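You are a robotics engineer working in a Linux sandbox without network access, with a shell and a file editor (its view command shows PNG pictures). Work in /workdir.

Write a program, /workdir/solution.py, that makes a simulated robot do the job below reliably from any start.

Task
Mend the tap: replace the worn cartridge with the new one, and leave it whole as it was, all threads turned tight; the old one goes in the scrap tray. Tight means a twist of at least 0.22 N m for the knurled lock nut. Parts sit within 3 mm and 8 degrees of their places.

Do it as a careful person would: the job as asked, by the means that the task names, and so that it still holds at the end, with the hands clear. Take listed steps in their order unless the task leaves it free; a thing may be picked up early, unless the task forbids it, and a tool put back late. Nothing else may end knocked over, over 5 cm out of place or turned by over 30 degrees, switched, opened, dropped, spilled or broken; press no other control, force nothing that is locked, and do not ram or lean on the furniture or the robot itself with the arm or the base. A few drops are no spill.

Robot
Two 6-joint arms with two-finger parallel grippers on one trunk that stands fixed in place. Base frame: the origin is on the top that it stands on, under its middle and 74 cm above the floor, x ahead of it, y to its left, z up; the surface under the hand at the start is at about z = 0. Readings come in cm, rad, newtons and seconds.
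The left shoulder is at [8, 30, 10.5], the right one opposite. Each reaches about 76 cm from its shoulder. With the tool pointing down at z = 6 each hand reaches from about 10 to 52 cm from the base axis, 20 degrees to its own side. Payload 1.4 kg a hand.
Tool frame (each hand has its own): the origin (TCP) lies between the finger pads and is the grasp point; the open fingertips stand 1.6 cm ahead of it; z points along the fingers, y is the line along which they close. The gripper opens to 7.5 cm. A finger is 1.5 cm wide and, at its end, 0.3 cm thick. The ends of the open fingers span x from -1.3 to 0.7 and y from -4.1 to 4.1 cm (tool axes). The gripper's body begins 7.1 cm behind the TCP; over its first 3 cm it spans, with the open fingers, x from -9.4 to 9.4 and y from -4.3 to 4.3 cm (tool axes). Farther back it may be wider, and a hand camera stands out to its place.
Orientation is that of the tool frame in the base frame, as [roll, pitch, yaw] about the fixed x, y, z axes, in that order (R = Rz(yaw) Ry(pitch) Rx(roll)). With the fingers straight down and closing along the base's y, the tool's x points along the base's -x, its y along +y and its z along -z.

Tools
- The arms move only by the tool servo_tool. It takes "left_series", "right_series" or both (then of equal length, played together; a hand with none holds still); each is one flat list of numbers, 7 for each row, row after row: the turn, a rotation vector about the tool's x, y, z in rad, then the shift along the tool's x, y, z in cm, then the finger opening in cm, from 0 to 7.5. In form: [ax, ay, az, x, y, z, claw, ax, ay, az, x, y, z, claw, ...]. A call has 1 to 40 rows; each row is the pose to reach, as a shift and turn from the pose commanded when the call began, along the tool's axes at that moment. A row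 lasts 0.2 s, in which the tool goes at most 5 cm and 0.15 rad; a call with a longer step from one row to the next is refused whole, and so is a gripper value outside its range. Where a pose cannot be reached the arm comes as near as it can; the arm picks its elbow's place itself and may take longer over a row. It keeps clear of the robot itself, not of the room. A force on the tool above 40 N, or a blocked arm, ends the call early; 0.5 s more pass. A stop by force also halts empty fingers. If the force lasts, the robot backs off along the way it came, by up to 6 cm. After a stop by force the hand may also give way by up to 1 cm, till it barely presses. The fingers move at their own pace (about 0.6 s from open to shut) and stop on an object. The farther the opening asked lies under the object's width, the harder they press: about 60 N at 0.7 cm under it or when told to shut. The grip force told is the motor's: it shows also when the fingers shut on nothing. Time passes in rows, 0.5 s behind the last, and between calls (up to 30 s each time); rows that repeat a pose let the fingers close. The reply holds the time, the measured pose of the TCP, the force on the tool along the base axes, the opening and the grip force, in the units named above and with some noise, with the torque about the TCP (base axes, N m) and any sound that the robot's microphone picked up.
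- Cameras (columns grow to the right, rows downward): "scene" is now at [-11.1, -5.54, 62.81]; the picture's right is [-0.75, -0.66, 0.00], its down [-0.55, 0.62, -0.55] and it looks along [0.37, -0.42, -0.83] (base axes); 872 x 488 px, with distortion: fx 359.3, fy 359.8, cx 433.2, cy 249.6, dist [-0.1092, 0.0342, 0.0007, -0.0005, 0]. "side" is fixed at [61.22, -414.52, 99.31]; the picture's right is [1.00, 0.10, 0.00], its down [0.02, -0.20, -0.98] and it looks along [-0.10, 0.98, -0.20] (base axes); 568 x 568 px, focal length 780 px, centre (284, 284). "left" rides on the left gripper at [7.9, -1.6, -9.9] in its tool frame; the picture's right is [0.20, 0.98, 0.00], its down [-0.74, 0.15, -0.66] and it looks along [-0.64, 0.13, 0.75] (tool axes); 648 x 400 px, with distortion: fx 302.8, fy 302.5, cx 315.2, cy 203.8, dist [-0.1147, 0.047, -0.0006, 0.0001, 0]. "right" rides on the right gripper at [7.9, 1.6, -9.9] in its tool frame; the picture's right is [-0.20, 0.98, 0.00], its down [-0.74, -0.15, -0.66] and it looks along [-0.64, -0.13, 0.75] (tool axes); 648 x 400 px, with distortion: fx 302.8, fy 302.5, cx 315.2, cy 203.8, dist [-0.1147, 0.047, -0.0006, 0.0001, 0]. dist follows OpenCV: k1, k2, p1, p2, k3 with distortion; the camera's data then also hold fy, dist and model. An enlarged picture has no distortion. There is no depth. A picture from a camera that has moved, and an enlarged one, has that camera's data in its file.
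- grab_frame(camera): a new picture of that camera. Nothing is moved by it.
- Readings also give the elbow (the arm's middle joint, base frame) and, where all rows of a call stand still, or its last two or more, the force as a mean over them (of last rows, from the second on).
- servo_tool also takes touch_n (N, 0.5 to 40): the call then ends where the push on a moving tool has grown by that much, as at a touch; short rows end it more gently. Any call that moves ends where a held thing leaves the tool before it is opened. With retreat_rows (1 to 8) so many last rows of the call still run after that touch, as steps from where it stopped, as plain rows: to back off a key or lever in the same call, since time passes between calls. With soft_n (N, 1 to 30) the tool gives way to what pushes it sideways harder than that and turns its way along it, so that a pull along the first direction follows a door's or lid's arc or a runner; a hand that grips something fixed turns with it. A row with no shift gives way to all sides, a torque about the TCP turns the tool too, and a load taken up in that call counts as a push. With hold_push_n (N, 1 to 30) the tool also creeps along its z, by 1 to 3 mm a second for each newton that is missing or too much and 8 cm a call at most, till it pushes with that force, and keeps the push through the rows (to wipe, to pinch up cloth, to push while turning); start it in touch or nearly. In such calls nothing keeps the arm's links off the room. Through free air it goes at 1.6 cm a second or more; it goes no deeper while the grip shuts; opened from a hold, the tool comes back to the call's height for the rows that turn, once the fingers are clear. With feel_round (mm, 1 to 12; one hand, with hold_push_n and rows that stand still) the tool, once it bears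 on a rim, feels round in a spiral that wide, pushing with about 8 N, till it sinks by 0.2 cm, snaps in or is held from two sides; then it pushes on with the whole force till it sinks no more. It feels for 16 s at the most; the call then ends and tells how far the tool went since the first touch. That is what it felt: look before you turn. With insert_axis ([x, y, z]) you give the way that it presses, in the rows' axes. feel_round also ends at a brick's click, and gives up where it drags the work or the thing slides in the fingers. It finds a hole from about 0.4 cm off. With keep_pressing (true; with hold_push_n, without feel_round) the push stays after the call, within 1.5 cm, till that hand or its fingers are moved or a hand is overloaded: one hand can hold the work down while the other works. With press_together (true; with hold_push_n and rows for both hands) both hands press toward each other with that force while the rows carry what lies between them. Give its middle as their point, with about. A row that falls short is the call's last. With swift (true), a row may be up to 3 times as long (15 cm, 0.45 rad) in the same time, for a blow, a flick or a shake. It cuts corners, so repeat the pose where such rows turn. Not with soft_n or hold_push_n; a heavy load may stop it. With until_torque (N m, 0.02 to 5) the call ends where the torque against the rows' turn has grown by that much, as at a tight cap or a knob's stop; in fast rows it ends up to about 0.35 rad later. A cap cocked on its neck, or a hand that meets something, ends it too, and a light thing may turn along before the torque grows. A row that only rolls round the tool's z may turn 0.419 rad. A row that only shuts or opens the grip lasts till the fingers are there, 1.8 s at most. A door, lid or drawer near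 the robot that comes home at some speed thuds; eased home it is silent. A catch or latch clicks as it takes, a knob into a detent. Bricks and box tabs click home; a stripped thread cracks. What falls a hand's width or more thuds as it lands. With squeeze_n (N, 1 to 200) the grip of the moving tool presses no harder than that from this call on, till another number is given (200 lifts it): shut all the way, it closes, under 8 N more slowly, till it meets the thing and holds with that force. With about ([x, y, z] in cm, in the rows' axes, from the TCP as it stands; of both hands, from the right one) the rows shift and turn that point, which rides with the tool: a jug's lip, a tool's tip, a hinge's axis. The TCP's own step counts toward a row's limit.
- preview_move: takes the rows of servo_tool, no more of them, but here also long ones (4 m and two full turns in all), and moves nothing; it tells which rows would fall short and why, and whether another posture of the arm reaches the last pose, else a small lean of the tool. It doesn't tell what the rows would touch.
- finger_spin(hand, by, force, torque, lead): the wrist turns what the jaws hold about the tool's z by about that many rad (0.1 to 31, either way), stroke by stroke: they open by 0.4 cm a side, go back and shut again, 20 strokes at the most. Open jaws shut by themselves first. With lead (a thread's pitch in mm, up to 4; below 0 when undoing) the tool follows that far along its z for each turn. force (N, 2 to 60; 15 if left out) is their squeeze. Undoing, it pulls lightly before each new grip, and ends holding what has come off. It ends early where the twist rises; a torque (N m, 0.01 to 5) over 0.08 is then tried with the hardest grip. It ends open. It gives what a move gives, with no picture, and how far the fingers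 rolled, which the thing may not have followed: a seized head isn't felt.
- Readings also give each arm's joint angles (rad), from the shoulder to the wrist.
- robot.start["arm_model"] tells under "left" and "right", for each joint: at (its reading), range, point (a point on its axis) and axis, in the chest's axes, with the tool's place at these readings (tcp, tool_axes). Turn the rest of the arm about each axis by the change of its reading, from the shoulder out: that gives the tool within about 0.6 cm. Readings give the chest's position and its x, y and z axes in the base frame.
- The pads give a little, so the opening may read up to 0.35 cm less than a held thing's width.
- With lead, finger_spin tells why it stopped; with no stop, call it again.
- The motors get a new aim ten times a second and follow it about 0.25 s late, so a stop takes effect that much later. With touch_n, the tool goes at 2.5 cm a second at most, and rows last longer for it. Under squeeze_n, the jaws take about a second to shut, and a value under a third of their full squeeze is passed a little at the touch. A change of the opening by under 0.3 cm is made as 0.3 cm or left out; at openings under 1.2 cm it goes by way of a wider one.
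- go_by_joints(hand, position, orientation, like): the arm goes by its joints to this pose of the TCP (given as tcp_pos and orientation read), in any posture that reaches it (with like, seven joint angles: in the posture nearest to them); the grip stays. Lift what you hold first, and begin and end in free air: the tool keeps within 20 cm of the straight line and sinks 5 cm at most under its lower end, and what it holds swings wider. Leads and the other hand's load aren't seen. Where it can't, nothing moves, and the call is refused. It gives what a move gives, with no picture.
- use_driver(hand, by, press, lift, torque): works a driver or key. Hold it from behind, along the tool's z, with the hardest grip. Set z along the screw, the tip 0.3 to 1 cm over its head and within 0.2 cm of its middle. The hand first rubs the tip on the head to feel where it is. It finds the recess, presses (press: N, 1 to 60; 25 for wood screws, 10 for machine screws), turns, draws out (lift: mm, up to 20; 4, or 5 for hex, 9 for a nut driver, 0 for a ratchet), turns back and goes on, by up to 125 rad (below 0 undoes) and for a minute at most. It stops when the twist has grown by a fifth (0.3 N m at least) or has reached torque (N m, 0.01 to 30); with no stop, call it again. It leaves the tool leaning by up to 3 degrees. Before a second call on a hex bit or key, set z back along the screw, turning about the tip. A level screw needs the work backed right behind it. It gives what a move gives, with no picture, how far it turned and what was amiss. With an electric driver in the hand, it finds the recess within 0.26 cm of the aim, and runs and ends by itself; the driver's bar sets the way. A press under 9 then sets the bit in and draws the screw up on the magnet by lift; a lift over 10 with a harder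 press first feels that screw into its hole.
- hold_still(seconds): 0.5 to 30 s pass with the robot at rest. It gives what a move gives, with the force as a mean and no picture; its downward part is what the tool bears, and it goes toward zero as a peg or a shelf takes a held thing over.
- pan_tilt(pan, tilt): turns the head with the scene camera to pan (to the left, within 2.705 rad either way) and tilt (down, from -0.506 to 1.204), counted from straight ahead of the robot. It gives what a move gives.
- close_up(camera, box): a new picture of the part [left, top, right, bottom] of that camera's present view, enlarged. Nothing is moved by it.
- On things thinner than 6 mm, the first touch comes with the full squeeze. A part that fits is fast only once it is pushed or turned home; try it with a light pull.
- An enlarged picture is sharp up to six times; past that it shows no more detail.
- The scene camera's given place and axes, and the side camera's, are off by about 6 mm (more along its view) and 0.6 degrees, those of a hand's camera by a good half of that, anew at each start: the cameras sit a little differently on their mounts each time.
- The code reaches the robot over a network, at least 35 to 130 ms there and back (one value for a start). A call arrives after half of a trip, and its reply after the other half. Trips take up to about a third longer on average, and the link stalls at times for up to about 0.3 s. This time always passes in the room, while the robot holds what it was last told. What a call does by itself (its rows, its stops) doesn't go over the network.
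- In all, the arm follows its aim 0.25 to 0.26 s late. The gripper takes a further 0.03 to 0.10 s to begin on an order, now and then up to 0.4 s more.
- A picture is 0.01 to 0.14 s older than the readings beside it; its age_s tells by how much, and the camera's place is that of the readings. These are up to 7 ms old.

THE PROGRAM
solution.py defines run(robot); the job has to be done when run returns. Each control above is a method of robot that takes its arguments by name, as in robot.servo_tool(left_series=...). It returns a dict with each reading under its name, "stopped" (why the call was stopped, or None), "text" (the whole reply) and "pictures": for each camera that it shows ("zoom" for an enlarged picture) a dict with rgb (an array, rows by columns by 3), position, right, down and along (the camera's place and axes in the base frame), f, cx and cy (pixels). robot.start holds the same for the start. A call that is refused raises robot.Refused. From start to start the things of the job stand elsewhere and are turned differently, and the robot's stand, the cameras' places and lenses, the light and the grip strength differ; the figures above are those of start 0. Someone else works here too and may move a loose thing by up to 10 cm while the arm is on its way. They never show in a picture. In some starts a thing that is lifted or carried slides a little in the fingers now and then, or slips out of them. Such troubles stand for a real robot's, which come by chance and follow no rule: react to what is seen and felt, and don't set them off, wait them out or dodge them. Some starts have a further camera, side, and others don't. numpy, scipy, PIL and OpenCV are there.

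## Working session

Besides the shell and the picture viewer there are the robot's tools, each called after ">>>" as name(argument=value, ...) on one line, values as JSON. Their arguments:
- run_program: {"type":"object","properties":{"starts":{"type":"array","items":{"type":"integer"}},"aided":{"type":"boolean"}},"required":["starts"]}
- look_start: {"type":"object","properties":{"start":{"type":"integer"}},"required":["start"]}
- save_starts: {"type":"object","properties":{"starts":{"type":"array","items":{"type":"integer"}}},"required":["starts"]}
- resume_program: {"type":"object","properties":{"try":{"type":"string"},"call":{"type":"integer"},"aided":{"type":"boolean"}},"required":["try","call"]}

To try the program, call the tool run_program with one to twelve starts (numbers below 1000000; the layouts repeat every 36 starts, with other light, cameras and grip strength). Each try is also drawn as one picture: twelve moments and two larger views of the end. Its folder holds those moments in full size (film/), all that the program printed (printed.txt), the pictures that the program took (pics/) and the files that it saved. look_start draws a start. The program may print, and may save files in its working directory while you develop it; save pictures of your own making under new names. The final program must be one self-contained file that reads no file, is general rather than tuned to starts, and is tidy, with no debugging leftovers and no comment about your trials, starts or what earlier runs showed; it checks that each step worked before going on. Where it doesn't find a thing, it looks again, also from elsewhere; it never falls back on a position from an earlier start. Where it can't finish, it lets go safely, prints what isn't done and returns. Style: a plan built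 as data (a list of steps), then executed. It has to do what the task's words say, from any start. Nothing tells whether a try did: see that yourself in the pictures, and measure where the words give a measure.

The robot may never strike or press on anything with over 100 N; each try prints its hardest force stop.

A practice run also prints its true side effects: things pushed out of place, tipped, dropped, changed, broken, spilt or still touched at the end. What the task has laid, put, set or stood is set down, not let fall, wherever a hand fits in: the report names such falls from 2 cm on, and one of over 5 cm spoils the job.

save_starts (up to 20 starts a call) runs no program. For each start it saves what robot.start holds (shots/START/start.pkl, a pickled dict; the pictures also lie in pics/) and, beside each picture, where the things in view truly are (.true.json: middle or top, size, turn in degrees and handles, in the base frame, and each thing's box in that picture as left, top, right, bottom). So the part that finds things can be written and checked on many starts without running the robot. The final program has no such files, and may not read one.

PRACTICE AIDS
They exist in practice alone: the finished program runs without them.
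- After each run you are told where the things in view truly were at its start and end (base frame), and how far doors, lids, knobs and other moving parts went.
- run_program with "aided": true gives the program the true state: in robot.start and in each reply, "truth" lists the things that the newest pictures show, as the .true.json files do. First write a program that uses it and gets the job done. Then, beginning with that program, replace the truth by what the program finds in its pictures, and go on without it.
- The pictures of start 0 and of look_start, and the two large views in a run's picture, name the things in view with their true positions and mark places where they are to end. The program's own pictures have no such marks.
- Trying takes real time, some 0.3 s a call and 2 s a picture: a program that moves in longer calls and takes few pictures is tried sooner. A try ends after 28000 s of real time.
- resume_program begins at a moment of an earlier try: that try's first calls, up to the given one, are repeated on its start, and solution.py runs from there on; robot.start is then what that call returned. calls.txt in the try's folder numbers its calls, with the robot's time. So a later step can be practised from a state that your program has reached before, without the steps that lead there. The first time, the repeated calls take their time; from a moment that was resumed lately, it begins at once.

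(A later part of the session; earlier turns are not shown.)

```bash
cd /workdir; cat src/d_scene.py src/e_hand.py
```

```text
# ---------------------------------------------------------------- the bench, seen from above

CELL = 0.5
BENCH_GRID = np.stack(np.meshgrid(np.arange(-20, 70, CELL), np.arange(-80, 80, CELL), indexing="ij"), -1)
GROUND = np.dstack([BENCH_GRID, np.zeros(BENCH_GRID.shape[:2])])


def cell_of(points):
    index = np.round((np.asarray(points)[..., :2] - BENCH_GRID[0, 0]) / CELL).astype(int)
    return tuple(np.moveaxis(np.clip(index, 0, np.array(BENCH_GRID.shape[:2]) - 1), -1, 0))


def from_above(shot, mask, z=0.0):
    """The mask as it lies on the bench's grid at height z; 0 where the picture doesn't reach."""
    pixels = shot.project(GROUND + z * UP)
    return sample(mask.astype(np.float32), pixels) * shot.within(pixels)


def find_slab(shots, colour, half, z):
    """The place and turn at which a coloured rectangle fits the pictures best, with its score."""
    inner = np.max([from_above(s, coloured(s.image, colour), z) for s in shots], axis=0)
    bench = np.max([from_above(s, coloured(s.image, "bench"), z) for s in shots], axis=0)
    steps = np.arange(-28, 29) * CELL
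    around = np.stack(np.meshgrid(steps, steps, indexing="ij"), -1)
    best = 0.0, None
    for yaw in np.radians(np.arange(-90, 90, 5)):
        beyond = np.max(np.abs(around @ rot(yaw * UP)[:2, :2]) - half, axis=-1)
        body, rim = np.clip(0.5 - beyond / CELL, 0, 1), np.clip(1.5 - np.abs(beyond - 1.0) / CELL, 0, 1)
        body, rim = (np.float32(k / k.sum()) for k in (body, rim))
        fill = cv2.filter2D(inner, -1, body)
        score = np.sqrt(np.abs(fill)) * (fill + cv2.filter2D(bench - inner, -1, rim) - 2 * cv2.filter2D(bench, -1, body))
        peak = np.unravel_index(score.argmax(), score.shape)
        if score[peak] > best[0]:
            best = score[peak], upright(yaw, GROUND[peak])
    return best[1], best[0]


def find_tap(shot):
    """The tap's frame: origin on the bench under its axis, y toward the red dot. None if not seen."""
    guess, score = find_slab([shot], "wood", BOARD[:2], 0.5)
    if score < 0.2:
        return None
    askew, reach = (1e-4, 1.0) if shot.camera == "scene" else (0.07, 2.5)
    fit = sight_board(shot, guess, [askew, askew, 0.1, 2, 2, 25 * askew], reach)
    around = corners_of((-0.25, 0, 0.25), (-0.25, 0, 0.25), [0])
    red, blue = (sample(shot.image[..., 0] - shot.image[..., 2], shot.project(fit.pose @ (dot + around))).mean()
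                 for dot in BODY_DOTS)
    if fit.support < 0.2 or abs(red - blue) < 25:
        return None
    level = Pose(turn_between(fit.pose.R[:, 2], UP), shot.pose.p) @ fit.pose.shifted(-shot.pose.p)
    return upright(level.yaw + np.pi * (red < blue), level.p * [1, 1, 0])


def find_tray(shots):
    pose, score = find_slab(shots, "red", TRAY[:2] + 0.6, TRAY[2] / 2)
    return pose if score > 0.5 else None


def blue_things(shot):
    """Places on the bench of blue things as large as a cartridge's body, the likeliest first."""
    count, labels, stats, centres = cv2.connectedComponentsWithStats(coloured(shot.image, "blue").astype(np.uint8))
    bench, found = coloured(shot.image, "bench"), []
    for i in range(1, count):
        place = shot.at_height(centres[i], 1.7)[0]
        area = stats[i, 4] / shot.scale_at(place) ** 2
        if 2.5 < area < 22 and 0 < place[0] < 60 and abs(place[1]) < 65:
            on_bench = sample(bench.astype(np.float32), shot.project(place * [1, 1, 0] + circle(24, 4))).mean()
            if on_bench > 0.2:
                found.append((on_bench * min(area, 9), place * [1, 1, 0]))
    return [place for _, place in sorted(found, key=lambda f: -f[0])]


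def block_round(points):
    """The smaller of the upright box and the upright cylinder that enclose the points; a thin post gets a margin."""
    flat, top = np.float32(points[:, :2]), points[:, 2].max()
    middle, size, angle = cv2.minAreaRect(flat)
    centre, radius = cv2.minEnclosingCircle(flat)
    if np.ptp(points[:, 2]) > 3 * radius:
        return Block(upright(0, (*centre, 0)), (0, 0), radius + 0.8, top)
    if np.pi * radius ** 2 < np.prod(size):
        return Block(upright(0, (*centre, 0)), (0, 0), radius, top)
    return Block(upright(np.radians(angle), (*middle, 0)), np.array(size) / 2, 0, top)


def block_corners(block, margin):
    feet = corners_of((-1, 1), (-1, 1), [0]) * [*block.half, 0]
    rims = np.vstack([circle(8, block.rounding + margin, z) for z in (0, block.top + margin / 2)])
    return block.place @ (feet[:, None] + rims).reshape(-1, 3)


def gaps(points, block):
    """For each point: the level distance from the block (below 0 inside it) and the height over its top."""
    x, y = np.moveaxis(np.abs((points[..., :2] - block.place.p[:2]) @ block.place.R[:2, :2]) - block.half, -1, 0)
    return signed_distance(x, y) - block.rounding, points[..., 2] - block.top


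def signed_distance(a, b):
    """The distance from the quadrant in which both a and b are below 0."""
    return np.hypot(np.maximum(a, 0), np.maximum(b, 0)) + np.minimum(np.maximum(a, b), 0)


def clearance(points, blocks):
    """The least gap between the blocks and each set of points."""
    return functools.reduce(np.minimum, (signed_distance(*gaps(points, block)).min(axis=-1) for block in blocks))


class Bench:
    """Which cells have shown bare, which lie under or behind known things, and which show something unknown."""

    def __init__(self):
        self.bare, self.shaded, self.strange = np.zeros((3, *BENCH_GRID.shape[:2]), bool)

    def note(self, shot, blocks, pieces, reach):
        """Takes in a picture, up to reach cm from its camera; the blocks and the convex pieces are known."""
        known = shot.covered([block_corners(block, 1.8) for block in blocks])
        unknown = ~(coloured(shot.image, "benchlike") | known | (widened(shot.covered(pieces), 8) > 0))
        near = np.linalg.norm(BENCH_GRID - shot.pose.p[:2], axis=-1) < reach
        seen = near & (from_above(shot, coloured(shot.image, "bench")) > 0.5)
        under = np.any([gaps(GROUND, block)[0] < 1.8 for block in blocks], axis=0)
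        if not self.shaded.any():
            self.shaded |= near & (from_above(shot, known) > 0.5)
        self.bare |= seen
        self.shaded |= under
        self.strange &= ~(seen | under)
        self.strange |= binary_opening(near & (from_above(shot, unknown) > 0.5), np.ones((2, 2)))

    def room(self):
        """For each cell, how far it is from where something unknown may stand; below 0 within that."""
        known = binary_closing(self.bare | self.shaded, np.ones((3, 3))) & ~self.strange
        return (distance_transform_edt(known) - distance_transform_edt(~known)) * CELL

    def clearance(self, points):
        """The least gap between each set of points and what is unknown, which is taken to be low at its edge."""
        return (self.room()[cell_of(points)] + np.maximum(points[..., 2] - 6, 0) / 1.7).min(axis=-1)

    def newcomers(self):
        """Places of small things that have turned up where the bench was bare."""
        count, _, stats, centres = cv2.connectedComponentsWithStats(np.uint8(self.strange & self.bare))
        return [np.r_[BENCH_GRID[0, 0] + CELL * centres[i, ::-1], 0] for i in range(1, count)
                if 2 < stats[i, 4] * CELL ** 2 < 120]


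# ---------------------------------------------------------------- ways to hold a part and to lay it down

SIDE_COST, HEAD_COST = 8, 16


@functools.cache
def rests(part):
    """Directions in the part's frame that may point up when it is let go, and what each leaves to be done."""
    def tipped(ways, degrees, cost):
        return np.c_[np.sin(np.radians(degrees)) * ways + np.cos(np.radians(degrees)) * UP, np.full(len(ways), cost)]

    rows = [[(*UP, 0)]] + [tipped(circle(20), degrees, degrees / 7) for degrees in (6, 12, 18)]
    if part is RING:
        rows += [np.multiply(row, [1, 1, -1, 1]) for row in rows]
    rows += [tipped(side_rests(part), degrees, SIDE_COST + cost) for degrees, cost in ((80, 0.6), (85, 0), (90, 0.4), (95, 2))]
    rows = np.vstack(rows + [[(*head_rest(part), HEAD_COST)]])
    return rows[:, :3], rows[:, 3]


def slant_cost(z_slope, y_slope):
    """What it costs that the tool leans, given the upward shares of its z and y axes."""
    lean = np.arccos(np.clip(-z_slope, -1, 1))
    return 1.2 * lean + 30 * np.maximum(lean - 1.0, 0) + 3 * np.abs(y_slope)


def rest_costs(part, turns, places):
    """For each pose of the tool in the part's frame and each rest: the cost of letting go in that way."""
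    ups, costs = rests(part)
    points = hand_points(part.opening)
    slopes = np.float32(ups @ turns)
    lowest = functools.reduce(np.minimum, (slopes @ point for point in np.float32(points[ConvexHull(points).vertices])))
    dip = (part.corners @ ups.T).min(axis=0) + 0.1 - lowest - places @ ups.T
    return costs + 12 * np.maximum(dip, 0) + slant_cost(slopes[..., 2], slopes[..., 1])


@functools.cache
def grips_of(part):
    """Poses of the tool in the part's frame (rotations, positions), and how far each is from the straight grip."""
    depth, spare = part.grip - part.pinch[2], max(np.ptp(part.waist) / 2 - 0.45, 0)
    yaws, pitches, heights, depths = (column.ravel() for column in np.meshgrid(
        np.radians(np.arange(0, 360, 6)), np.radians(np.arange(-180, 180, 4)),
        np.unique([-spare, 0, spare]), np.unique([depth, max(depth, 1.25)])))
    turns = Rotation.from_euler("ZY", np.c_[yaws, np.pi + pitches]).as_matrix()
    places = part.pinch + heights[:, None] * UP - depths[:, None] * turns[:, :, 2]
    awkward = 0.5 * np.abs(heights) + 2 * (depths - depth) + 0.1 * np.abs(pitches)
    costs = np.concatenate([rest_costs(part, *rows).min(axis=1)
                            for rows in zip(np.array_split(turns, 20), np.array_split(places, 20))])
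    return turns, places, costs + awkward + 3 * (awkward > 1e-6)


@functools.cache
def fitting_grip(part, index):
    """This one of the part's grips, or None if the fingers would meet the rest of the part on their way round its waist."""
    turns, places, _ = grips_of(part)
    grip = Pose(turns[index], places[index])
    points = grip.inv() @ part.solid.edges[::3, :3]
    points = np.vstack([points + shift for shift in ((0.25, 0, -0.25), (-0.25, 0, -0.25))])
    if not any(fingers_solid(opening).inside(points).any() for opening in (part.width + 0.2, part.opening)):
        return grip


def settled(part, pose, surface):
    """The pose into which the part tips when it is let go on a surface at this height."""
    corners = pose @ part.corners
    pose = tipped_flat(part, pose, corners[corners[:, 2].argmin()])
    return pose.shifted((surface - (pose @ part.corners)[:, 2].min()) * UP)


# ---------------------------------------------------------------- the arm

JOINTS = [0, 1, 3, 4, 5, 6]


class Chain:
    """The arm's kinematics in terms of the motors' readings."""

    def __init__(self, model, chest):
        self.zero = np.array(model["at"])[JOINTS]
        self.low, self.high = (np.array(model["range"])[JOINTS] + [0.025, -0.025]).T
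        self.points = np.array(model["point"])[JOINTS] + chest
        self.axes = unit(np.array(model["axis"])[JOINTS])
        self.tool = Pose(Rotation.from_matrix(np.transpose(model["tool_axes"])).as_matrix(), model["tcp"] + chest)

    def links(self, q):
        """The tool's pose, and the joints' places and axes."""
        link, points, axes = Pose(), [], []
        for point, axis, angle in zip(self.points, self.axes, q - self.zero):
            points.append(link @ point)
            axes.append(link.R @ axis)
            turn = rot(axis * angle)
            link = link @ Pose(turn, point - turn @ point)
        return link @ self.tool, np.array(points), np.array(axes)

    def forward(self, q):
        """The tool's pose and the Jacobian of its twist."""
        tool, points, axes = self.links(q)
        return tool, np.c_[axes, np.cross(axes, tool.p - points)].T

    def inverse(self, pose, q, offsets):
        """Readings that bring the tool to pose; at a joint's limit the tool leans instead."""
        weights = np.array([2, 2, 2, 1, 1, 1.0])
        for _ in range(25):
            tool, jacobian = self.forward(q + offsets)
            jacobian, miss = weights[:, None] * jacobian, weights * tool.twist_to(pose)
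            step = np.linalg.lstsq(jacobian, miss, rcond=None)[0]
            free = ~(((q >= self.high) & (step > 0)) | ((q <= self.low) & (step < 0)))
            step = np.linalg.lstsq(jacobian * free, miss, rcond=None)[0]
            size = np.abs(step).max()
            q = np.clip(q + step * min(1.0, 0.4 / max(size, 1e-9)), self.low, self.high)
            if size < 1e-3:
                break
        return q


class Hand:
    """One arm with its camera. Poses are true ones: the errors of the readings are calibrated away."""

    def __init__(self, robot, side):
        self.robot, self.side = robot, side
        self.chain = Chain(robot.start["arm_model"][side], np.array(robot.start["chest position"]))
        self.heard = ""
        self.take_readings(robot.start)
        self.aim = self.chain.forward(self.q)[0]
        self.opening = 7.5
        self.offsets, self.foot, self.fix = np.zeros(6), np.zeros(3), Pose()
        self.mount = self.aim.inv() @ Shot(robot.start["pictures"][side]).pose
        self.mount_seen = self.gain = None
        self.views = []

    def take_readings(self, reply):
        """Keeps a reply's readings; the coarse joint angles are refined by the tool's pose."""
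        q = np.array(reply[self.side + "_joint angles"])[JOINTS]
        read = Pose(Rotation.from_euler("xyz", reply[self.side + "_orientation"]).as_matrix(),
                    reply[self.side + "_tcp_pos"])
        tool, jacobian = self.chain.forward(q)
        self.q = q + np.linalg.lstsq(jacobian, tool.twist_to(read), rcond=None)[0]
        self.twist = reply[self.side + "_ft_torque"][2]
        self.width = reply[self.side + "_gripper_width"]
        self.heard += str(reply.get("heard", ""))

    def modelled(self, q):
        return self.chain.forward(q + self.offsets)[0].shifted(self.foot)

    @property
    def tool(self):
        return self.fix @ self.modelled(self.q)

    def polar(self, point):
        """Bearing and distance of a point from the arm's foot."""
        x, y = point[:2] - self.chain.points[0, :2] - self.foot[:2]
        return np.arctan2(y, x), np.hypot(x, y)

    def at_polar(self, bearing, distance, z):
        return np.r_[self.chain.points[0, :2] + self.foot[:2] + distance * rot(bearing * UP)[:2, 0], z]

    def pieces(self):
        """Convex bodies that enclose the arm and its gripper."""
        joints = self.chain.links(self.q + self.offsets)[1] + self.foot
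        joints[0, 2] = 0
        links = [np.vstack([a + 7.5 * sphere(24), b + 7.5 * sphere(24)]) for a, b in zip(joints, joints[1:])]
        return links + [self.tool @ (hand_points(self.width)[:, None] + 2 * sphere(8)).reshape(-1, 3)]

    def joints_for(self, pose, near=None):
        if near is None:
            bearing = self.polar(pose.p)[0]
            near = np.array([bearing, 0.2, 1.9, 1.2, 1.57, np.clip(wrap(bearing - pose.yaw), -2, 2)])
        return self.chain.inverse((self.fix.inv() @ pose).shifted(-self.foot), near, self.offsets)

    def reaches(self, pose, lean=0.01):
        miss = (self.fix @ self.modelled(self.joints_for(pose))).twist_to(pose)
        return np.linalg.norm(miss[:3]) < lean and np.linalg.norm(miss[3:]) < 0.3

    # Seeing

    def look(self):
        picture = self.robot.grab_frame(camera=self.side)["pictures"][self.side]
        if self.gain is None:
            self.gain = white_balance(Shot(picture))
        return Shot(picture, self.gain, self.side).placed(self.tool @ self.mount)

    def fingers(self):
        return self.tool, fingers_solid(self.width)

    def find_mount(self):
        """Measures where the camera sits against the open fingers."""
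        tips = self.tool @ [(x, y, z) for x, z in ((1, 2.2), (-1, -1.5)) for y in (-5, 5)]
        fit = sight_fingers(close_up(self.robot, self.look(), tips).placed(self.mount), self.width)
        if fit.support < 0.5:
            return False
        self.mount_seen = self.mount, fit
        self.mount = fit.pose.inv() @ self.mount
        return True

    def sight_tap(self, shot, tap, reach=1.0):
        """Corrects the hand's pose by the tap's board in a fresh picture. Returns that picture, or None."""
        fit = sight_board(shot, tap, [0.03 * reach] * 3 + [0.7 * reach] * 3, reach)
        if fit.support < 0.3:
            return None
        camera = tap @ fit.pose.inv() @ shot.pose
        carry = np.eye(6)
        carry[3:, :3] = np.cross(np.eye(3), camera.p - tap.p).T
        spread = carry @ np.linalg.inv(fit.information) @ carry.T + np.diag([0.002] * 3 + [0.04] * 3) ** 2
        if all(np.abs(q - self.q).max() > 0.08 for q, _, _ in self.views) and len(self.views) < 12:
            self.views.append((self.q, camera, np.linalg.inv(np.linalg.cholesky(spread))))
            self.calibrate()
        self.fix = camera @ self.mount.inv() @ self.modelled(self.q).inv()
        return shot.placed(camera)

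    def calibrate(self):
        """Fits the joints' offsets, the arm's foot and the camera's mount to the views of the tap."""
        given, fingers = self.mount_seen
        trust = np.linalg.cholesky(fingers.information).T

        def misses(x):
            self.offsets, self.foot = x[:6], x[6:9]
            self.mount = fingers.pose.nudged(x[9:]).inv() @ given
            rows = [weight @ (self.modelled(q) @ self.mount).twist_to(camera) for q, camera, weight in self.views]
            return np.concatenate(rows + [x[:6] / [0.03, 0.015, 0.015, 0.06, 0.06, 0.06], x[6:9] / [1, 1, 0.4],
                                          trust @ x[9:]])

        misses(least_squares(misses, np.r_[self.offsets, self.foot, np.zeros(6)], loss="soft_l1", f_scale=2,
                             x_scale="jac", max_nfev=15).x)

    # Moving

    def follow(self, poses, opening=None, step=2.5, turn=0.12, hold=1, **options):
        """Goes through the poses, by at most step cm and turn rad a row. Returns whether that ended early."""
        self.opening = self.opening if opening is None else opening
        q, aims = self.joints_for(poses[0], self.q), [self.aim]
        for pose in poses:
            q = self.joints_for(pose, q)
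            aims.append(self.chain.forward(q)[0])
        legs = [a.twist_to(b) for a, b in zip(aims, aims[1:])]
        costs = [max(np.linalg.norm(leg[:3]) / turn, np.linalg.norm(leg[3:]) / step, 1e-6) for leg in legs]
        marks = np.r_[0, np.cumsum(costs)]
        shares = np.ones(int(np.ceil(marks[-1])) + (marks[-1] > 1.5))
        shares[[0, -1]] = 0.5
        stations = np.interp(np.cumsum(shares) / shares.sum() * marks[-1], marks, np.arange(len(marks)))
        stations = np.minimum(stations, len(legs) - 1e-9)
        rows = [aims[int(s)].nudged(legs[int(s)] * (s % 1)) for s in stations] + [aims[-1]] * hold
        return self.play(rows, [self.opening] * len(rows), **options)

    def play(self, aims, openings, **options):
        """Sends poses, given as readings, as rows. Returns whether a stop or a shortfall ended them early."""
        while aims:
            count = next((i for i, aim in enumerate(aims[:40]) if (self.aim.inv() @ aim).R.trace() < -0.9),
                         min(len(aims), 40))
            rows = [self.aim.inv() @ aim for aim in aims[:count]]
            series = [np.r_[rotvec(row.R), row.p, opening] for row, opening in zip(rows, openings)]
            reply = self.robot.servo_tool(**{self.side + "_series": np.ravel(series).tolist()}, **options)
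            self.take_readings(reply)
            if reply["stopped"] or any("out of reach" in key for key in reply):
                self.rebase()
                return True
            self.aim, aims, openings = aims[count - 1], aims[count:], openings[count:]
        return False

    def rebase(self):
        """Counts the next move from where the tool is."""
        self.aim = self.chain.forward(self.q)[0]

    def take_up_lag(self):
        """Lets the next move make up for most of what the tool trails its aim by."""
        lag = self.aim.twist_to(self.chain.forward(self.q)[0])
        self.aim = self.aim.nudged(0.7 * lag * np.repeat([np.linalg.norm(lag[:3]) > 0.018, 1], 3))

    def go(self, pose, **options):
        return self.follow([pose], **options)

    def set_opening(self, opening, **options):
        self.opening = opening
        return self.play([self.aim] * 2, [opening] * 2, **options)
```

```bash
cd /workdir; cat src/f_work.py
```

```text
# ---------------------------------------------------------------- what is known of the workplace

REACH = 46
LOOKOUT_HEIGHT = 16.2


class Trouble(Exception):
    """A step didn't work; it may be tried again."""


class Workplace:
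    """Where everything is, and the choices that follow from that. Each part is fitted, loose, lost or held."""

    def __init__(self, robot):
        self.robot = robot
        self.hands = [Hand(robot, side) for side in ("right", "left")]
        self.has_head = "head pan, tilt" in robot.start
        self.hand = self.fitter = self.tap = self.tray = None
        self.fitted = {part: part.seat for part in (WORN, NUT, RING, DOME, LEVER)}      # heights on the tap
        self.loose = {}                                                                 # poses
        self.lost = {}                                                                  # last known places
        self.held = self.in_hand = None
        self.bench = Bench()
        self.failed_grasps = []

    # The parts' whereabouts

    def on_axis(self, height):
        return self.tap.shifted(height * UP)

    def held_pose(self):
        return self.hand.tool @ self.in_hand

    def placed(self, but=None):
        poses = {part: self.on_axis(height) for part, height in self.fitted.items()} | self.loose
        return {part: pose for part, pose in poses.items() if part is not but}

    def forget(self, part):
        for record in (self.fitted, self.loose, self.lost):
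            record.pop(part, None)
        if self.held is part:
            self.held = None

    def hold(self, part):
        self.in_hand = self.hand.tool.inv() @ self.placed()[part]
        self.forget(part)
        self.held = part

    def lay(self, part, pose):
        if part is RING and pose.tilt > np.pi / 2:
            pose = pose @ Pose(rot((np.pi, 0, 0)), part.height * UP)
        self.forget(part)
        self.loose[part] = upright(pose.yaw, pose.p) if pose.tilt < 0.12 else pose

    def lose(self, part):
        pose = self.held_pose() if self.held is part else self.placed()[part]
        self.forget(part)
        self.lost[part] = pose @ part.middle * [1, 1, 0]

    def stands_free(self, part, taker):
        """Whether the part stands upright on the bench, apart from other things and within the taker's reach."""
        pose = self.loose.get(part)
        return (pose is not None and pose.tilt < 0.01 and taker.polar(pose.p)[1] < REACH
                and clearance(pose @ part.corners, self.blocks(but=part)) > 0.6)

    def in_tray(self, part):
        return part in self.loose and np.all(np.abs(self.tray.inv() @ self.loose[part] @ part.middle) < TRAY + [-1.5, -1.5, 2])

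    # What is in the way

    def blocks(self, but=None):
        """The known things on the bench, as upright blocks."""
        blocks = [Block(self.tap @ Pose(p=(x, 0, 0)), *shape) for x, *shape in TAP_BLOCKS]
        if self.tray:
            a, b, top = TRAY - [0.25, 0.25, 0]
            blocks.append(Block(self.tray, (a, b), 0, TRAY_FLOOR))
            blocks += [Block(self.tray @ Pose(p=(x, y, 0)), (a - abs(x), b - abs(y)), 0.3, top)
                       for x, y in ((a, 0), (-a, 0), (0, b), (0, -b))]
        return blocks + [block_round(pose @ piece) for part, pose in self.placed(but).items() for piece in part.solid.pieces]

    def robot_blocks(self):
        """The head's pole, which leans backward, the arms' feet and the idle hand."""
        blocks = [Block(Pose(), (0, 0), 4.8, 60), Block(Pose(p=(-10, 0, 0)), (6, 0), 6, 60)]
        blocks += [Block(Pose(p=hand.chain.points[:2].mean(axis=0)), (0, 0), 6.5, 60) for hand in self.hands]
        return blocks + [Block(upright(hand.tool.yaw, hand.tool.p), (9, 4), 2, 60) for hand in self.hands if hand is not self.hand]

    def screens(self, part):
        """The placed solids that may hide the part from the hand's camera, the fingers first."""
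        return [self.hand.fingers(), (self.tap, TAP_BODY)] + [(pose, other.solid) for other, pose in self.placed(part).items()]

    def note(self, shot):
        """Enters a fresh picture in the bench's map."""
        own = next((hand for hand in self.hands if hand.side == shot.camera), None)
        pieces = [piece for hand in self.hands if hand is not own for piece in hand.pieces()]
        carried = ([own.fingers()] if own else []) + ([(self.held_pose(), self.held.solid)] if self.held else [])
        pieces += [place @ piece for place, solid in carried for piece in solid.pieces]
        self.bench.note(shot, self.blocks(), pieces, 30 if own else np.inf)

    # Choosing hands and views

    def nearer_hand(self, point):
        return min(self.hands, key=lambda hand: hand.polar(point)[1])

    def hand_for(self, point, preferred):
        return preferred if preferred.polar(point)[1] < REACH else self.nearer_hand(point)

    def view_yaw(self):
        """The tool's yaw at which its camera sees the tap's board broadside."""
        bearing = self.hand.polar(self.tap.p)[0]
        return bearing + 0.9 * wrap(self.tap.yaw - bearing, np.pi)

    def lookouts(self, place):
        """Poses of the tool from which its camera sees the place, from different sides."""
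        hand = self.hand
        for yaw in hand.polar(place)[0] + np.array([0.6, -0.6, 0, 1.3, -1.3]):
            for back in (3, 0, 6, -3, 9, 13, 17):
                view = pointing_down(yaw, place * [1, 1, 0] + rot(yaw * UP) @ (-back, 0, LOOKOUT_HEIGHT))
                points = view @ hand_points(7.5)
                if (14 < hand.polar(view.p)[1] < 33 and clearance(points, self.robot_blocks()) > 0
                        and self.bench.clearance(points) > 0 and hand.reaches(view, lean=0.2)):
                    yield view
                    break

    def places_near(self, around, reach):
        """Points near a place on which a part may have come to rest: on the bench, and up the things on it."""
        ground = GROUND[::5, ::5][(np.linalg.norm(BENCH_GRID - around[:2], axis=-1) < reach)[::5, ::5]]
        ground = ground[self.bench.room()[cell_of(ground)] > -4]
        tops = np.max([block.top * (gaps(ground, block)[0] < 2) for block in self.blocks()], axis=0)
        return np.array([point + z * UP for point, top in zip(ground, tops) for z in np.arange(0, top + 0.1, 1.8)]).reshape(-1, 3)

    def plausibility(self, part, pose):
        """How likely it is that the part has come to rest so: flat on the bench, or else low down against something."""
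        points = pose @ part.filling
        apart = 1 - np.mean(np.any([solid.inside(place.inv() @ points) for place, solid in self.screens(part)[1:]], axis=0))
        if abs((pose @ part.corners)[:, 2].min()) < 1.3 and off_flat(part, pose) < 0.2:
            return apart
        propped = clearance(points, self.blocks(but=part)) < 1.2
        return apart * (0.92 - 0.015 * points[:, 2].mean()) * (1 if propped else 0.75)

    # Choosing grips

    @staticmethod
    def grasp_at(part, pose, yaw):
        return pointing_down(yaw, pose.p + part.grip * UP)

    def tool_for(self, pose, yaw):
        """The tool's pose that puts the held part at pose; of its like turns, the one nearest to yaw."""
        spare = wrap(yaw - (pose @ self.in_hand.inv()).yaw)
        spare = 0.0 if self.held is LEVER else spare - wrap(spare, np.pi) if self.held.keyed else spare
        return pose @ upright(spare) @ self.in_hand.inv()

    def held_straight(self):
        """Whether the held part sits in the fingers so that it can be fitted."""
        part, (x, _, z) = self.held, self.in_hand.p
        turn = wrap(self.tool_for(self.tap, self.view_yaw()).yaw - self.view_yaw())
        return (-self.in_hand.R[2, 2] > np.cos(0.13) and abs(x) < 0.65 and -0.4 < z - part.grip < 0.8
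                and not (part is LEVER and abs(turn) > 0.6))

    def grasps(self, part, pose, yaw):
        """The tool's rotations, positions and yaws for all grips of the part at pose, and their costs on a bare bench.

        A grip is cheap if it is near the yaw, leans little, and lets the part be stood up and fitted."""
        turns, places, costs = grips_of(part)
        turns, places = pose.R @ turns, pose @ places
        yaws = np.arctan2(-turns[:, 0, 1], turns[:, 1, 1])
        lowest = (turns[:, 2] @ hand_points(part.opening).T).min(axis=1) + places[:, 2]
        costs = (costs + slant_cost(turns[:, 2, 2], turns[:, 2, 1]) + 0.3 * np.abs(wrap(yaws - yaw))
                 + 25 * np.maximum(min((pose @ part.corners)[:, 2].min(), 0.3) + 0.1 - lowest, 0))
        if pose.tilt < 0.5:
            turn = wrap(self.tap.yaw + yaws - pose.yaw - self.view_yaw(), np.pi if part.keyed else 2 * np.pi)
            costs += np.abs(turn) * {LEVER: 3, NEW: 1.5, DOME: 1.5, RING: 0.5}.get(part, 0)
        return turns, places, yaws, costs

    def best_grasp(self, part):
        """The tool's pose for the loose part: a cheap grip that is clear of other things and hasn't just failed."""
        hand, pose = self.hand, self.loose[part]
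        turns, places, yaws, costs = self.grasps(part, pose, hand.tool.yaw)
        swivels = np.abs(wrap(yaws - hand.polar(pose.p)[0]))
        costs += 0.15 * swivels + 99 * (swivels > 2)
        for failed in self.failed_grasps:
            costs += 4 * ((np.linalg.norm(places - failed.p, axis=1) < 1.5) & (np.sum(turns * failed.R, axis=(1, 2)) > 2.85))
        near, own = np.argsort(costs)[:3000], hand_points(part.least_opening)
        sight_line = np.linspace(0.2, 0.8, 7)[:, None] * (hand.mount.p - 2 * UP)
        points, sight_line = (local @ turns[near].transpose(0, 2, 1) + places[near, None]
                              for local in (np.vstack([own, own - 3 * UP]), sight_line))
        blocks = self.blocks(but=part) + self.robot_blocks()
        gap = clearance(points, blocks)
        costs = (costs[near] + 25 * np.maximum(0.25 - gap, 0) + 2 * np.maximum(1.5 - gap, 0)
                 + 2 * (clearance(sight_line, blocks) < 0) + np.clip(1.5 - self.bench.clearance(points), 0, 4))
        for grip in filter(None, (fitting_grip(part, i) for i in near[np.argsort(costs)[:np.sum(costs < 50)]])):
            if hand.reaches(pose @ grip, lean=0.06):
                return pose @ grip
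        raise Trouble(f"the fingers can't get at the {part.name}")

    def opening_for(self, part, grasp):
        """How wide the fingers may be at this grasp."""
        roomy = clearance(grasp @ hand_points(part.opening), self.blocks(but=part)) > 0.7
        return part.opening if roomy else part.least_opening

    # Choosing where to let go

    def letting_go(self):
        """The tool's poses for laying the held part on the origin and for taking it up from there."""
        part, grip = self.held, self.in_hand.inv()
        pose = Pose(turn_between(rests(part)[0][rest_costs(part, grip.R[None], grip.p[None]).argmin()], UP))
        pose = upright(-(pose @ grip).yaw) @ pose
        pose = pose.shifted(-np.r_[(pose @ part.pinch)[:2], (pose @ part.corners)[:, 2].min()])
        lying = settled(part, pose, 0)
        _, _, yaws, costs = self.grasps(part, lying, 0)
        regrip = next(filter(None, (fitting_grip(part, i) for i in np.argsort(costs + 3 * np.maximum(np.abs(yaws) - 1.6, 0)))))
        return pose @ grip, lying @ regrip

    def room_at(self, spots, tools):
        """For each spot (an upright pose), the least gap that is left round the held part and the hand at these poses."""
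        turns, places = np.array([spot.R.T for spot in spots]), np.array([spot.p for spot in spots])[:, None]
        part = tools[0] @ self.in_hand @ self.held.filling[:40]
        part = np.vstack([part, tools[0] @ self.in_hand @ self.held.corners]) @ turns + places
        hand = np.vstack([tool @ hand_points(self.held.opening) for tool in tools]) @ turns + places
        blocks = [block for block in self.blocks() if block.top > places[0, 0, 2] + 0.3]
        return np.min([clearance(part, blocks) - 0.5, self.bench.clearance(part) - 0.3,
                       clearance(hand, blocks + self.robot_blocks()), self.bench.clearance(hand) + 0.5], axis=0)

    def best_spot(self, ground, costs):
        """Of the points of ground, with their costs, the roomiest and handiest for the held part; as an upright pose."""
        hand, both = self.hand, self.letting_go()
        bearings, distances = np.reshape([hand.polar(point) for point in ground], (-1, 2)).T
        costs = costs + 1.5 * np.maximum(distances - 33, 0)
        order, swivels = np.argsort(costs), np.arange(-1.8, 1.81, 0.3)
        for tools, near in itertools.product((both, both[:1]), np.array_split(order[:750], len(order[:750]) // 251 + 1)):
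            spots = [upright(bearings[i] + swivel, ground[i]) for i in near for swivel in swivels]
            room = self.room_at(spots, tools)
            for i in np.argsort((costs[near, None] + 2 * np.abs(swivels)).ravel() + 5 * np.maximum(3.5 - room, 0)):
                if room[i] > 0.9 and all(hand.reaches(spots[i] @ tool, lean=0.05) for tool in tools):
                    return spots[i]
        raise Trouble(f"there is no room for the {self.held.name}")

    def spot_aside(self, taker):
        """A spot on the bench near the tap, within the taker's reach; if need be, room is left for handing over."""
        ground = GROUND[::3, ::3].reshape(-1, 3)
        ground = ground[(self.bench.room()[cell_of(ground)] > 2.5) & (clearance(ground[:, None], self.blocks()) > 2.5)]
        distances = {hand: np.array([hand.polar(point)[1] for point in ground]) for hand in self.hands}
        costs = np.linalg.norm(ground - self.tap.p, axis=1) + 1.5 * np.maximum(distances[taker] - 36, 0)
        if not self.held.keyed and any(pose and taker.polar(pose.p)[1] > REACH - 1 for pose in (self.tray, self.loose.get(NEW))):
            costs += 3 * np.clip(REACH + 2 - np.max(list(distances.values()), axis=0), 0, 8)
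        if (self.letting_go()[0] @ self.in_hand).tilt > 0.5:
            taker = self.hand
        fine = np.all([(distances[hand] > 17) & (distances[hand] < REACH - 3) for hand in (self.hand, taker)], axis=0)
        return self.best_spot(ground[fine], costs[fine])

    def spot_in_tray(self):
        offsets = corners_of((-2, -1, 0, 1, 2), (-1, 0, 1), [TRAY_FLOOR])
        return self.best_spot(self.tray @ offsets, 2 * np.linalg.norm(offsets, axis=1))
```

```bash
cd /workdir; cat src/g_handle.py
```

```text
# ---------------------------------------------------------------- moving, looking and handling

SQUEEZE = 45
CARRY_HEIGHT = 8.6
APPROACH = 3.5
SLIDE = 1.2                 # room left under a carried part, in case it slides in the fingers
DETOURS = np.array(sorted(np.arange(-14, 7, 0.5), key=abs))


class Handling(Workplace):
    """Getting about the bench, finding parts, and picking them up and laying them down."""

    scene_gain = None

    # Moving

    def use(self, hand):
        """Makes this the working hand."""
        if self.hand not in (None, hand):
            self.withdraw()
        self.hand = hand
        if self.tap:
            self.calibrate(hand)

    def calibrate(self, hand):
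        """Shows the tap to the hand's camera till it has seen it from three sides."""
        bearing, distance = hand.polar(self.tap.p)
        middle = hand.at_polar(bearing, min(distance, 29), 16.5)
        for turn, beyond in ((0, 4.5), (0.6, 2), (-0.6, 0), (0, -2.5), (0.3, 4.5), (-0.3, 2)):
            if len(hand.views) >= 3:
                return
            yaw = self.view_yaw() + turn
            self.travel(pointing_down(yaw, middle + rot(yaw * UP) @ (beyond, 0, 0)), margin=1.2, opening=7.5)
            if hand.mount_seen or hand.find_mount():
                hand.sight_tap(hand.look(), self.tap, 1.5 if hand.views else 4.5)
        if len(hand.views) < 2:
            raise Trouble("the hand's camera doesn't find the tap")

    def travel(self, goal, margin=0.9, opening=None):
        """Goes to goal in an arc round the arm's foot, clear of the robot's body and above everything on the way."""
        hand, start, ends = self.hand, self.hand.tool, []
        for pose in (start, goal):
            bearing, distance = hand.polar(pose.p)
            ends.append(np.r_[bearing, distance, wrap(pose.yaw - bearing), rotvec(pointing_down(pose.yaw).R.T @ pose.R)])
        way = np.linalg.norm(goal.p[:2] - start.p[:2]) + 9 * np.linalg.norm((ends[1] - ends[0])[2:])
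        points, blocks = hand_points(max(hand.width, opening or 0)), self.blocks() if self.tap else []
        body, path, heights = self.robot_blocks(), [], []
        if self.held:
            points = np.vstack([points, self.in_hand @ self.held.corners, self.in_hand @ self.held.filling])
            margin += SLIDE
        for bearing, distance, swivel, *lean in np.linspace(*ends, int(way / 1.2) + 2):
            distance = min(distance, max(27, *(end[1] - 30 * abs(bearing - end[0]) for end in ends)))
            pose = pointing_down(bearing + swivel, hand.at_polar(bearing, distance, 0)) @ Pose(rot(lean))
            detours = DETOURS[:, None] * rot(bearing * UP)[:, 0]
            path.append(pose.shifted(detours[np.minimum(clearance(pose @ points + detours[:, None], body), 1.5).argmax()]))
            placed = path[-1] @ points
            floor = CARRY_HEIGHT - placed[:, 2].min() if way > 3 else min(start.p[2], goal.p[2])
            heights.append(max([floor] + [margin - above[beside < 1.6].min(initial=99)
                                          for beside, above in (gaps(placed, block) for block in blocks)]))
        heights = maximum_filter1d(np.maximum(heights, np.linspace(start.p[2], goal.p[2], len(path))), 3)
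        heights = np.minimum(np.maximum.accumulate(heights), np.maximum.accumulate(heights[::-1])[::-1])
        poses = [pose.shifted(z * UP) for pose, z in zip(path, heights)] + [goal]
        if self.check(hand.follow(poses, opening, turn=0.14)):
            raise Trouble("the hand met something on its way")

    def move(self, goal, **options):
        """A straight move. Returns whether a touch or a torque ended it early."""
        return self.check(self.hand.go(goal, **options))

    def check(self, stopped):
        """Passes on whether a move ended early, after making sure that a held part is still there."""
        part = self.held
        if part and not self.grips(part):
            self.lose(part)
            self.hand.set_opening(min(self.hand.width + 0.6, 7.5))
            raise Trouble(f"the {part.name} slipped out of the fingers")
        return stopped

    def sink(self, goal, heights, touch=11, way=UP):
        """Lowers the tool by stages to these heights over goal. Returns whether it met nothing.

        The joints' friction sets the tool off to one side as it sinks; each stage steers against that."""
        for height in heights:
            self.hand.take_up_lag()
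            if self.move(goal.shifted(height * way), step=0.4, touch_n=touch, hold=0):
                return False
        return True

    def rise_to(self, height):
        tool = self.hand.tool
        self.move(tool.shifted(max(height - tool.p[2], 0) * UP), step=0.8)

    def swing(self, outward, distance):
        """Takes the hand high up to this distance from its foot, turned out to its own side by outward rad."""
        bearing = outward if self.hand.side == "left" else -outward
        self.travel(pointing_down(bearing, self.hand.at_polar(bearing, distance, 16.5)), opening=None if self.held else 7.5)

    def withdraw(self):
        self.swing(0.7, 23)

    # Looking

    def scene(self):
        picture = self.robot.grab_frame(camera="scene")["pictures"]["scene"]
        if self.scene_gain is None:
            self.scene_gain = white_balance(Shot(picture))
        return Shot(picture, self.scene_gain, "scene")

    def sweep(self):
        """Pictures of the hand's camera as the arm swings over the bench: outward close by, and back farther off."""
        for distance, bearings in ((18, (-1.1, -0.55, 0, 0.55, 1.1)), (24, (0.85, 0.3, -0.25, -0.8))):
            for outward in bearings:
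                self.swing(outward, distance)
                yield self.hand.look()

    def overviews(self):
        """Wide pictures of the bench; a scene camera that doesn't ride on a head is too far off to give them."""
        return [self.scene()] if self.has_head else self.sweep()

    def views_all_round(self):
        """Wide pictures from the head, turned this way and that, and then from each hand that may be used."""
        for pan in (0.0, -0.6, 0.6) if self.has_head else ():
            self.robot.pan_tilt(pan=pan, tilt=1.05)
            yield self.scene()
        for hand in [self.hand] if self.held else self.hands:
            self.use(hand)
            yield from self.sweep()

    def look(self):
        shot = self.hand.look()
        if np.linalg.norm((self.hand.tool.p - self.tap.p)[:2]) < 12:
            shot = self.hand.sight_tap(shot, self.tap) or shot
        if shot.pose.p[2] > 14:
            self.note(shot)
        return shot

    def sight(self):
        """A picture that is placed by the tap's board in it, or None if that doesn't show well."""
        hand = self.hand
        return hand.sight_tap(hand.look(), self.tap) or hand.sight_tap(hand.look(), self.tap, 3)

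    def over_tap(self, opening):
        """Brings the fitter over the tap. Returns its picture from there."""
        self.use(self.fitter)
        top = max([STEM_TOP] + [height + part.height for part, height in self.fitted.items()])
        for turn in (0, 0.3, -0.3):
            self.travel(pointing_down(self.view_yaw() + turn, self.tap.p + (top + 2.5) * UP), opening=opening)
            shot = self.sight()
            if shot:
                return shot
        raise Trouble("the hand's camera has lost the tap")

    def close_fit(self, shot, part, guesses, axes, spreads, reach=0.7):
        """Fits the part in a close-up, from one guess after another till one of them is borne out."""
        zoom = close_up(self.robot, shot, np.vstack([surroundings(part, guess, reach) for guess in guesses]))
        fits = []
        for guess in guesses:
            fits.append(fit_part(zoom, part, guess, axes, spreads, self.screens(part), reach))
            if fits[-1].support > 0.7:
                break
        return max(fits, key=lambda fit: fit.support)

    def measure_held(self, shot=None):
        """Measures how the held part sits between the fingers. Returns whether it could be made out."""
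        shot, part, tool = shot or self.look(), self.held, self.hand.tool
        axis, across = unit(self.in_hand.R[:, 2] * [1, 0, 1]), np.array([0.0, 1.0, 0.0])
        turn, pinch = turn_between(self.in_hand.R[:, 2], axis) @ self.in_hand.R, self.in_hand @ part.pinch * [1, 0, 1]
        axes = tool.R @ np.column_stack([np.cross(across, axis), across, axis])
        for pitches, enough in (((0, 0.15, -0.15, 0.35, -0.35), 0.5), (np.arange(-1.5, 1.6, 0.25), 0.42)):
            guesses = [tool @ Pose(rot(pitch * across) @ turn, pinch) @ Pose(p=-part.pinch) for pitch in sorted(pitches, key=abs)]
            fit = self.close_fit(shot, part, guesses, axes, IN_FINGERS)
            if fit.support > enough:
                self.in_hand = tool.inv() @ fit.pose
                return True
        return False

    def on_tap(self, part):
        """Looks whether the part sits square on the tap. If so, notes its height and returns its pose against its seat."""
        self.forget(part)
        self.fitted[part] = part.seat
        guesses = [self.on_axis(height) for height in np.arange(part.seat, part.entry + 0.5, 0.9)]
        fit = self.close_fit(self.over_tap(7.5), part, guesses, self.tap.R, ON_TAP)
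        seen = self.on_axis(part.seat).inv() @ fit.pose
        if fit.support < 0.55 or seen.tilt > 0.15 or np.linalg.norm(seen.p[:2]) > 0.5 or (part is LEVER and abs(seen.yaw) > 0.4):
            return self.lose(part)
        self.fitted[part] = max(fit.pose.p[2], part.seat)
        return seen

    def refit(self, part, enough=0.62, reaches=(0.7, 2.0)):
        """Measures the loose part, unless it is hidden. Returns whether it may be there; if not, it counts as lost."""
        shot, known = self.look(), self.loose[part]
        if in_view(shot, known @ part.filling, self.screens(part)).mean() < 0.35:
            return True
        spreads = STANDING if known.tilt < 0.01 else FLAT if off_flat(part, known) < 0.06 else LYING
        enough -= 0.12 * (part.colour == "chrome" and known.tilt > 0.01)
        for reach in reaches:
            fit = self.close_fit(shot, part, [known], np.eye(3), spreads, reach)
            if fit.support > enough and right_colour(shot, part, fit.pose, self.screens(part)):
                self.lay(part, fit.pose)
                return True
        self.lose(part)
        return False

    # Searching

    def merit(self, part, fit):
        return fit.support * self.plausibility(part, fit.pose)

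    def sightings(self, part, view, around, reach):
        """Goes to view and returns what looks like the part within reach of a place, the likeliest first."""
        self.travel(view, opening=7.5)
        shot, screens, merit, found = self.look(), self.screens(part), functools.partial(self.merit, part), []
        for group in likely_poses(shot, part, self.places_near(around, reach), screens):
            zoom = close_up(self.robot, shot, np.vstack([surroundings(part, pose, 0.7) for pose in group]))
            fits = sorted((fit_lying(shot, zoom, part, pose, screens) for pose in group), key=merit, reverse=True)
            if merit(fits[0]) > 0.4:
                found.append(Sighting(zoom, screens, fits[:4]))
            if merit(fits[0]) > 0.68:
                break
        return sorted(found, key=lambda sighting: -merit(sighting.fits[0]))

    def bear_out(self, part, sighting):
        """Looks from other sides at what was sighted. Returns whether it is the part, which then counts as found."""
        place, merit = sighting.fits[0].pose @ part.middle, functools.partial(self.merit, part)
        others = (view for view in self.lookouts(place)
                  if np.linalg.norm((view @ self.hand.mount).p - sighting.shot.pose.p) > 7)
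        for view in itertools.islice(others, 2):
            for second in self.sightings(part, view, place, 3.5)[:1]:
                fit, sighting = max(agreed(part, sighting, second), key=merit, default=None), second
                if fit and merit(fit) > 0.5:
                    self.lay(part, fit.pose)
                    return True
        return False

    def places_to_search(self, part):
        """Where the part was last, where wide views show something new, then farther and farther round."""
        around, places = self.lost[part], []
        yield around
        self.withdraw()
        for shot in self.overviews():
            self.note(shot)
            places += blue_things(shot) if part is NEW else []
        yield from sorted(places + self.bench.newcomers(), key=lambda place: np.linalg.norm(place - around))[:5]
        places = around + np.vstack([circle(5, 12), circle(10, 25)])
        yield from places[self.bench.room()[cell_of(places)] > -3]

    def search(self, part):
        """Finds the part if it is lost."""
        if part not in self.lost or (np.linalg.norm(self.lost[part] - self.tap.p) < 5 and self.on_tap(part)):
            return
        for place in self.places_to_search(part):
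            self.use(self.hand_for(place, self.hand))
            for view in itertools.islice(self.lookouts(place), 2):
                if any(self.bear_out(part, sighting) for sighting in self.sightings(part, view, place, 14)[:2]):
                    return
        raise Trouble(f"the {part.name} isn't to be found")

    # Picking up and laying down

    def grips(self, part):
        return -0.55 < self.hand.width - part.width < 0.3

    def shut_on(self, part, squeeze=SQUEEZE):
        """Shuts the fingers. Returns whether they have the part; if not, they open again."""
        opening = self.hand.opening
        self.hand.set_opening(0.0, squeeze_n=squeeze)
        if self.grips(part):
            return True
        self.hand.set_opening(opening)
        return False

    def hover(self, part, grasp):
        """The tool's pose back from a grasp and above the loose part."""
        back = grasp @ Pose(p=-APPROACH * UP)
        return back.shifted(max((self.loose[part] @ part.corners)[:, 2].max() + 2.8 - back.p[2], 7.5 - back.p[2], 1) * UP)

    def back_off(self, part):
        hover = self.hover(part, self.hand.tool)
        self.check(self.hand.follow([self.hand.tool @ Pose(p=-APPROACH * UP), hover], step=0.8))

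    def pick_up(self, part, preferred):
        """Takes the loose part, unless it turns out to be lost."""
        self.use(self.hand_for(self.loose[part].p, preferred))
        grasp = self.best_grasp(part)
        for _ in range(3):
            self.travel(self.hover(part, grasp), opening=part.opening)
            if not self.refit(part):
                return self.failed_grasps.append(grasp)
            grasp = self.best_grasp(part)
            if np.linalg.norm(self.hand.tool.twist_to(self.hover(part, grasp)) * [4, 4, 4, 1, 1, 0]) < 1.6:
                break
        else:
            self.travel(self.hover(part, grasp))
        if self.close_in(part, grasp):
            self.hold(part)
            self.rise_to(self.hand.tool.p[2] + 1.5)
            self.measure_held()
            self.failed_grasps.clear()
        elif part in self.loose and self.loose[part].tilt > 0.01:
            self.lose(part)

    def close_in(self, part, grasp):
        """Brings the fingers round the loose part and shuts them. Returns whether that worked; if not, backs off."""
        hover, way, pinch = self.hover(part, grasp), -grasp.R[:, 2], self.loose[part] @ part.pinch
        self.move(hover, opening=self.opening_for(part, grasp), hold=0)
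        if self.sink(grasp, [APPROACH], way=way) and self.sink(grasp, [1.0], way=way) and self.refit(part, 0.5, [0.7]):
            grasp = grasp.shifted(self.loose[part] @ part.pinch - pinch)
            self.sink(grasp, (0.45, 0.05), touch=8, way=way)
            if (self.hand.tool.p - grasp.p) @ way < 0.4 and self.shut_on(part):
                return True
        self.failed_grasps.append(grasp)
        self.hand.follow([self.hand.tool @ Pose(p=-2 * UP), hover], step=0.8)
        return False

    def carry_over(self, spot):
        """Carries the held part over the spot and looks. Returns the picture."""
        self.travel((spot @ self.letting_go()[0]).shifted(CARRY_HEIGHT * UP))
        shot = self.look()
        self.measure_held(shot)
        return shot

    def lay_down(self, spot):
        """Lowers the held part onto the spot till it bears, lets go, backs off and looks at it."""
        part, goal = self.held, spot @ self.letting_go()[0]
        if self.move(goal.shifted(1.7 * UP), step=0.5, touch_n=11, hold=0):
            self.rise_to(goal.p[2] + CARRY_HEIGHT)
            raise Trouble(f"something is in the way of the {part.name}")
        for _ in range(5):
            before, aloft = self.hand.tool.p[2], self.hand.tool.p[2] > goal.p[2] + 0.6
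            self.move(goal.shifted(-1.2 * UP), step=0.15, touch_n=9 if aloft and before < goal.p[2] + 1.5 else 6, hold=0)
            if self.hand.tool.p[2] > before - 0.2 and not aloft:
                break
        pose = self.held_pose()
        self.lay(part, settled(part, pose, (pose @ part.corners)[:, 2].min()))
        for squeeze in (12, 5, 2) if pose.tilt > 0.5 else ():
            self.hand.set_opening(0.0, squeeze_n=squeeze)
        self.hand.set_opening(part.opening)
        self.back_off(part)
        self.refit(part)

    def set_aside(self, taker):
        """Lays the held part on a free spot of the bench, as near to upright as the grip allows."""
        if self.has_head:
            self.note(self.scene())
        for _ in range(4):
            spot = self.spot_aside(taker)
            self.carry_over(spot)
            if self.room_at([spot], self.letting_go()[:1])[0] > 0.3:
                return self.lay_down(spot)
        raise Trouble(f"no spot for the {self.held.name} stays free")
```

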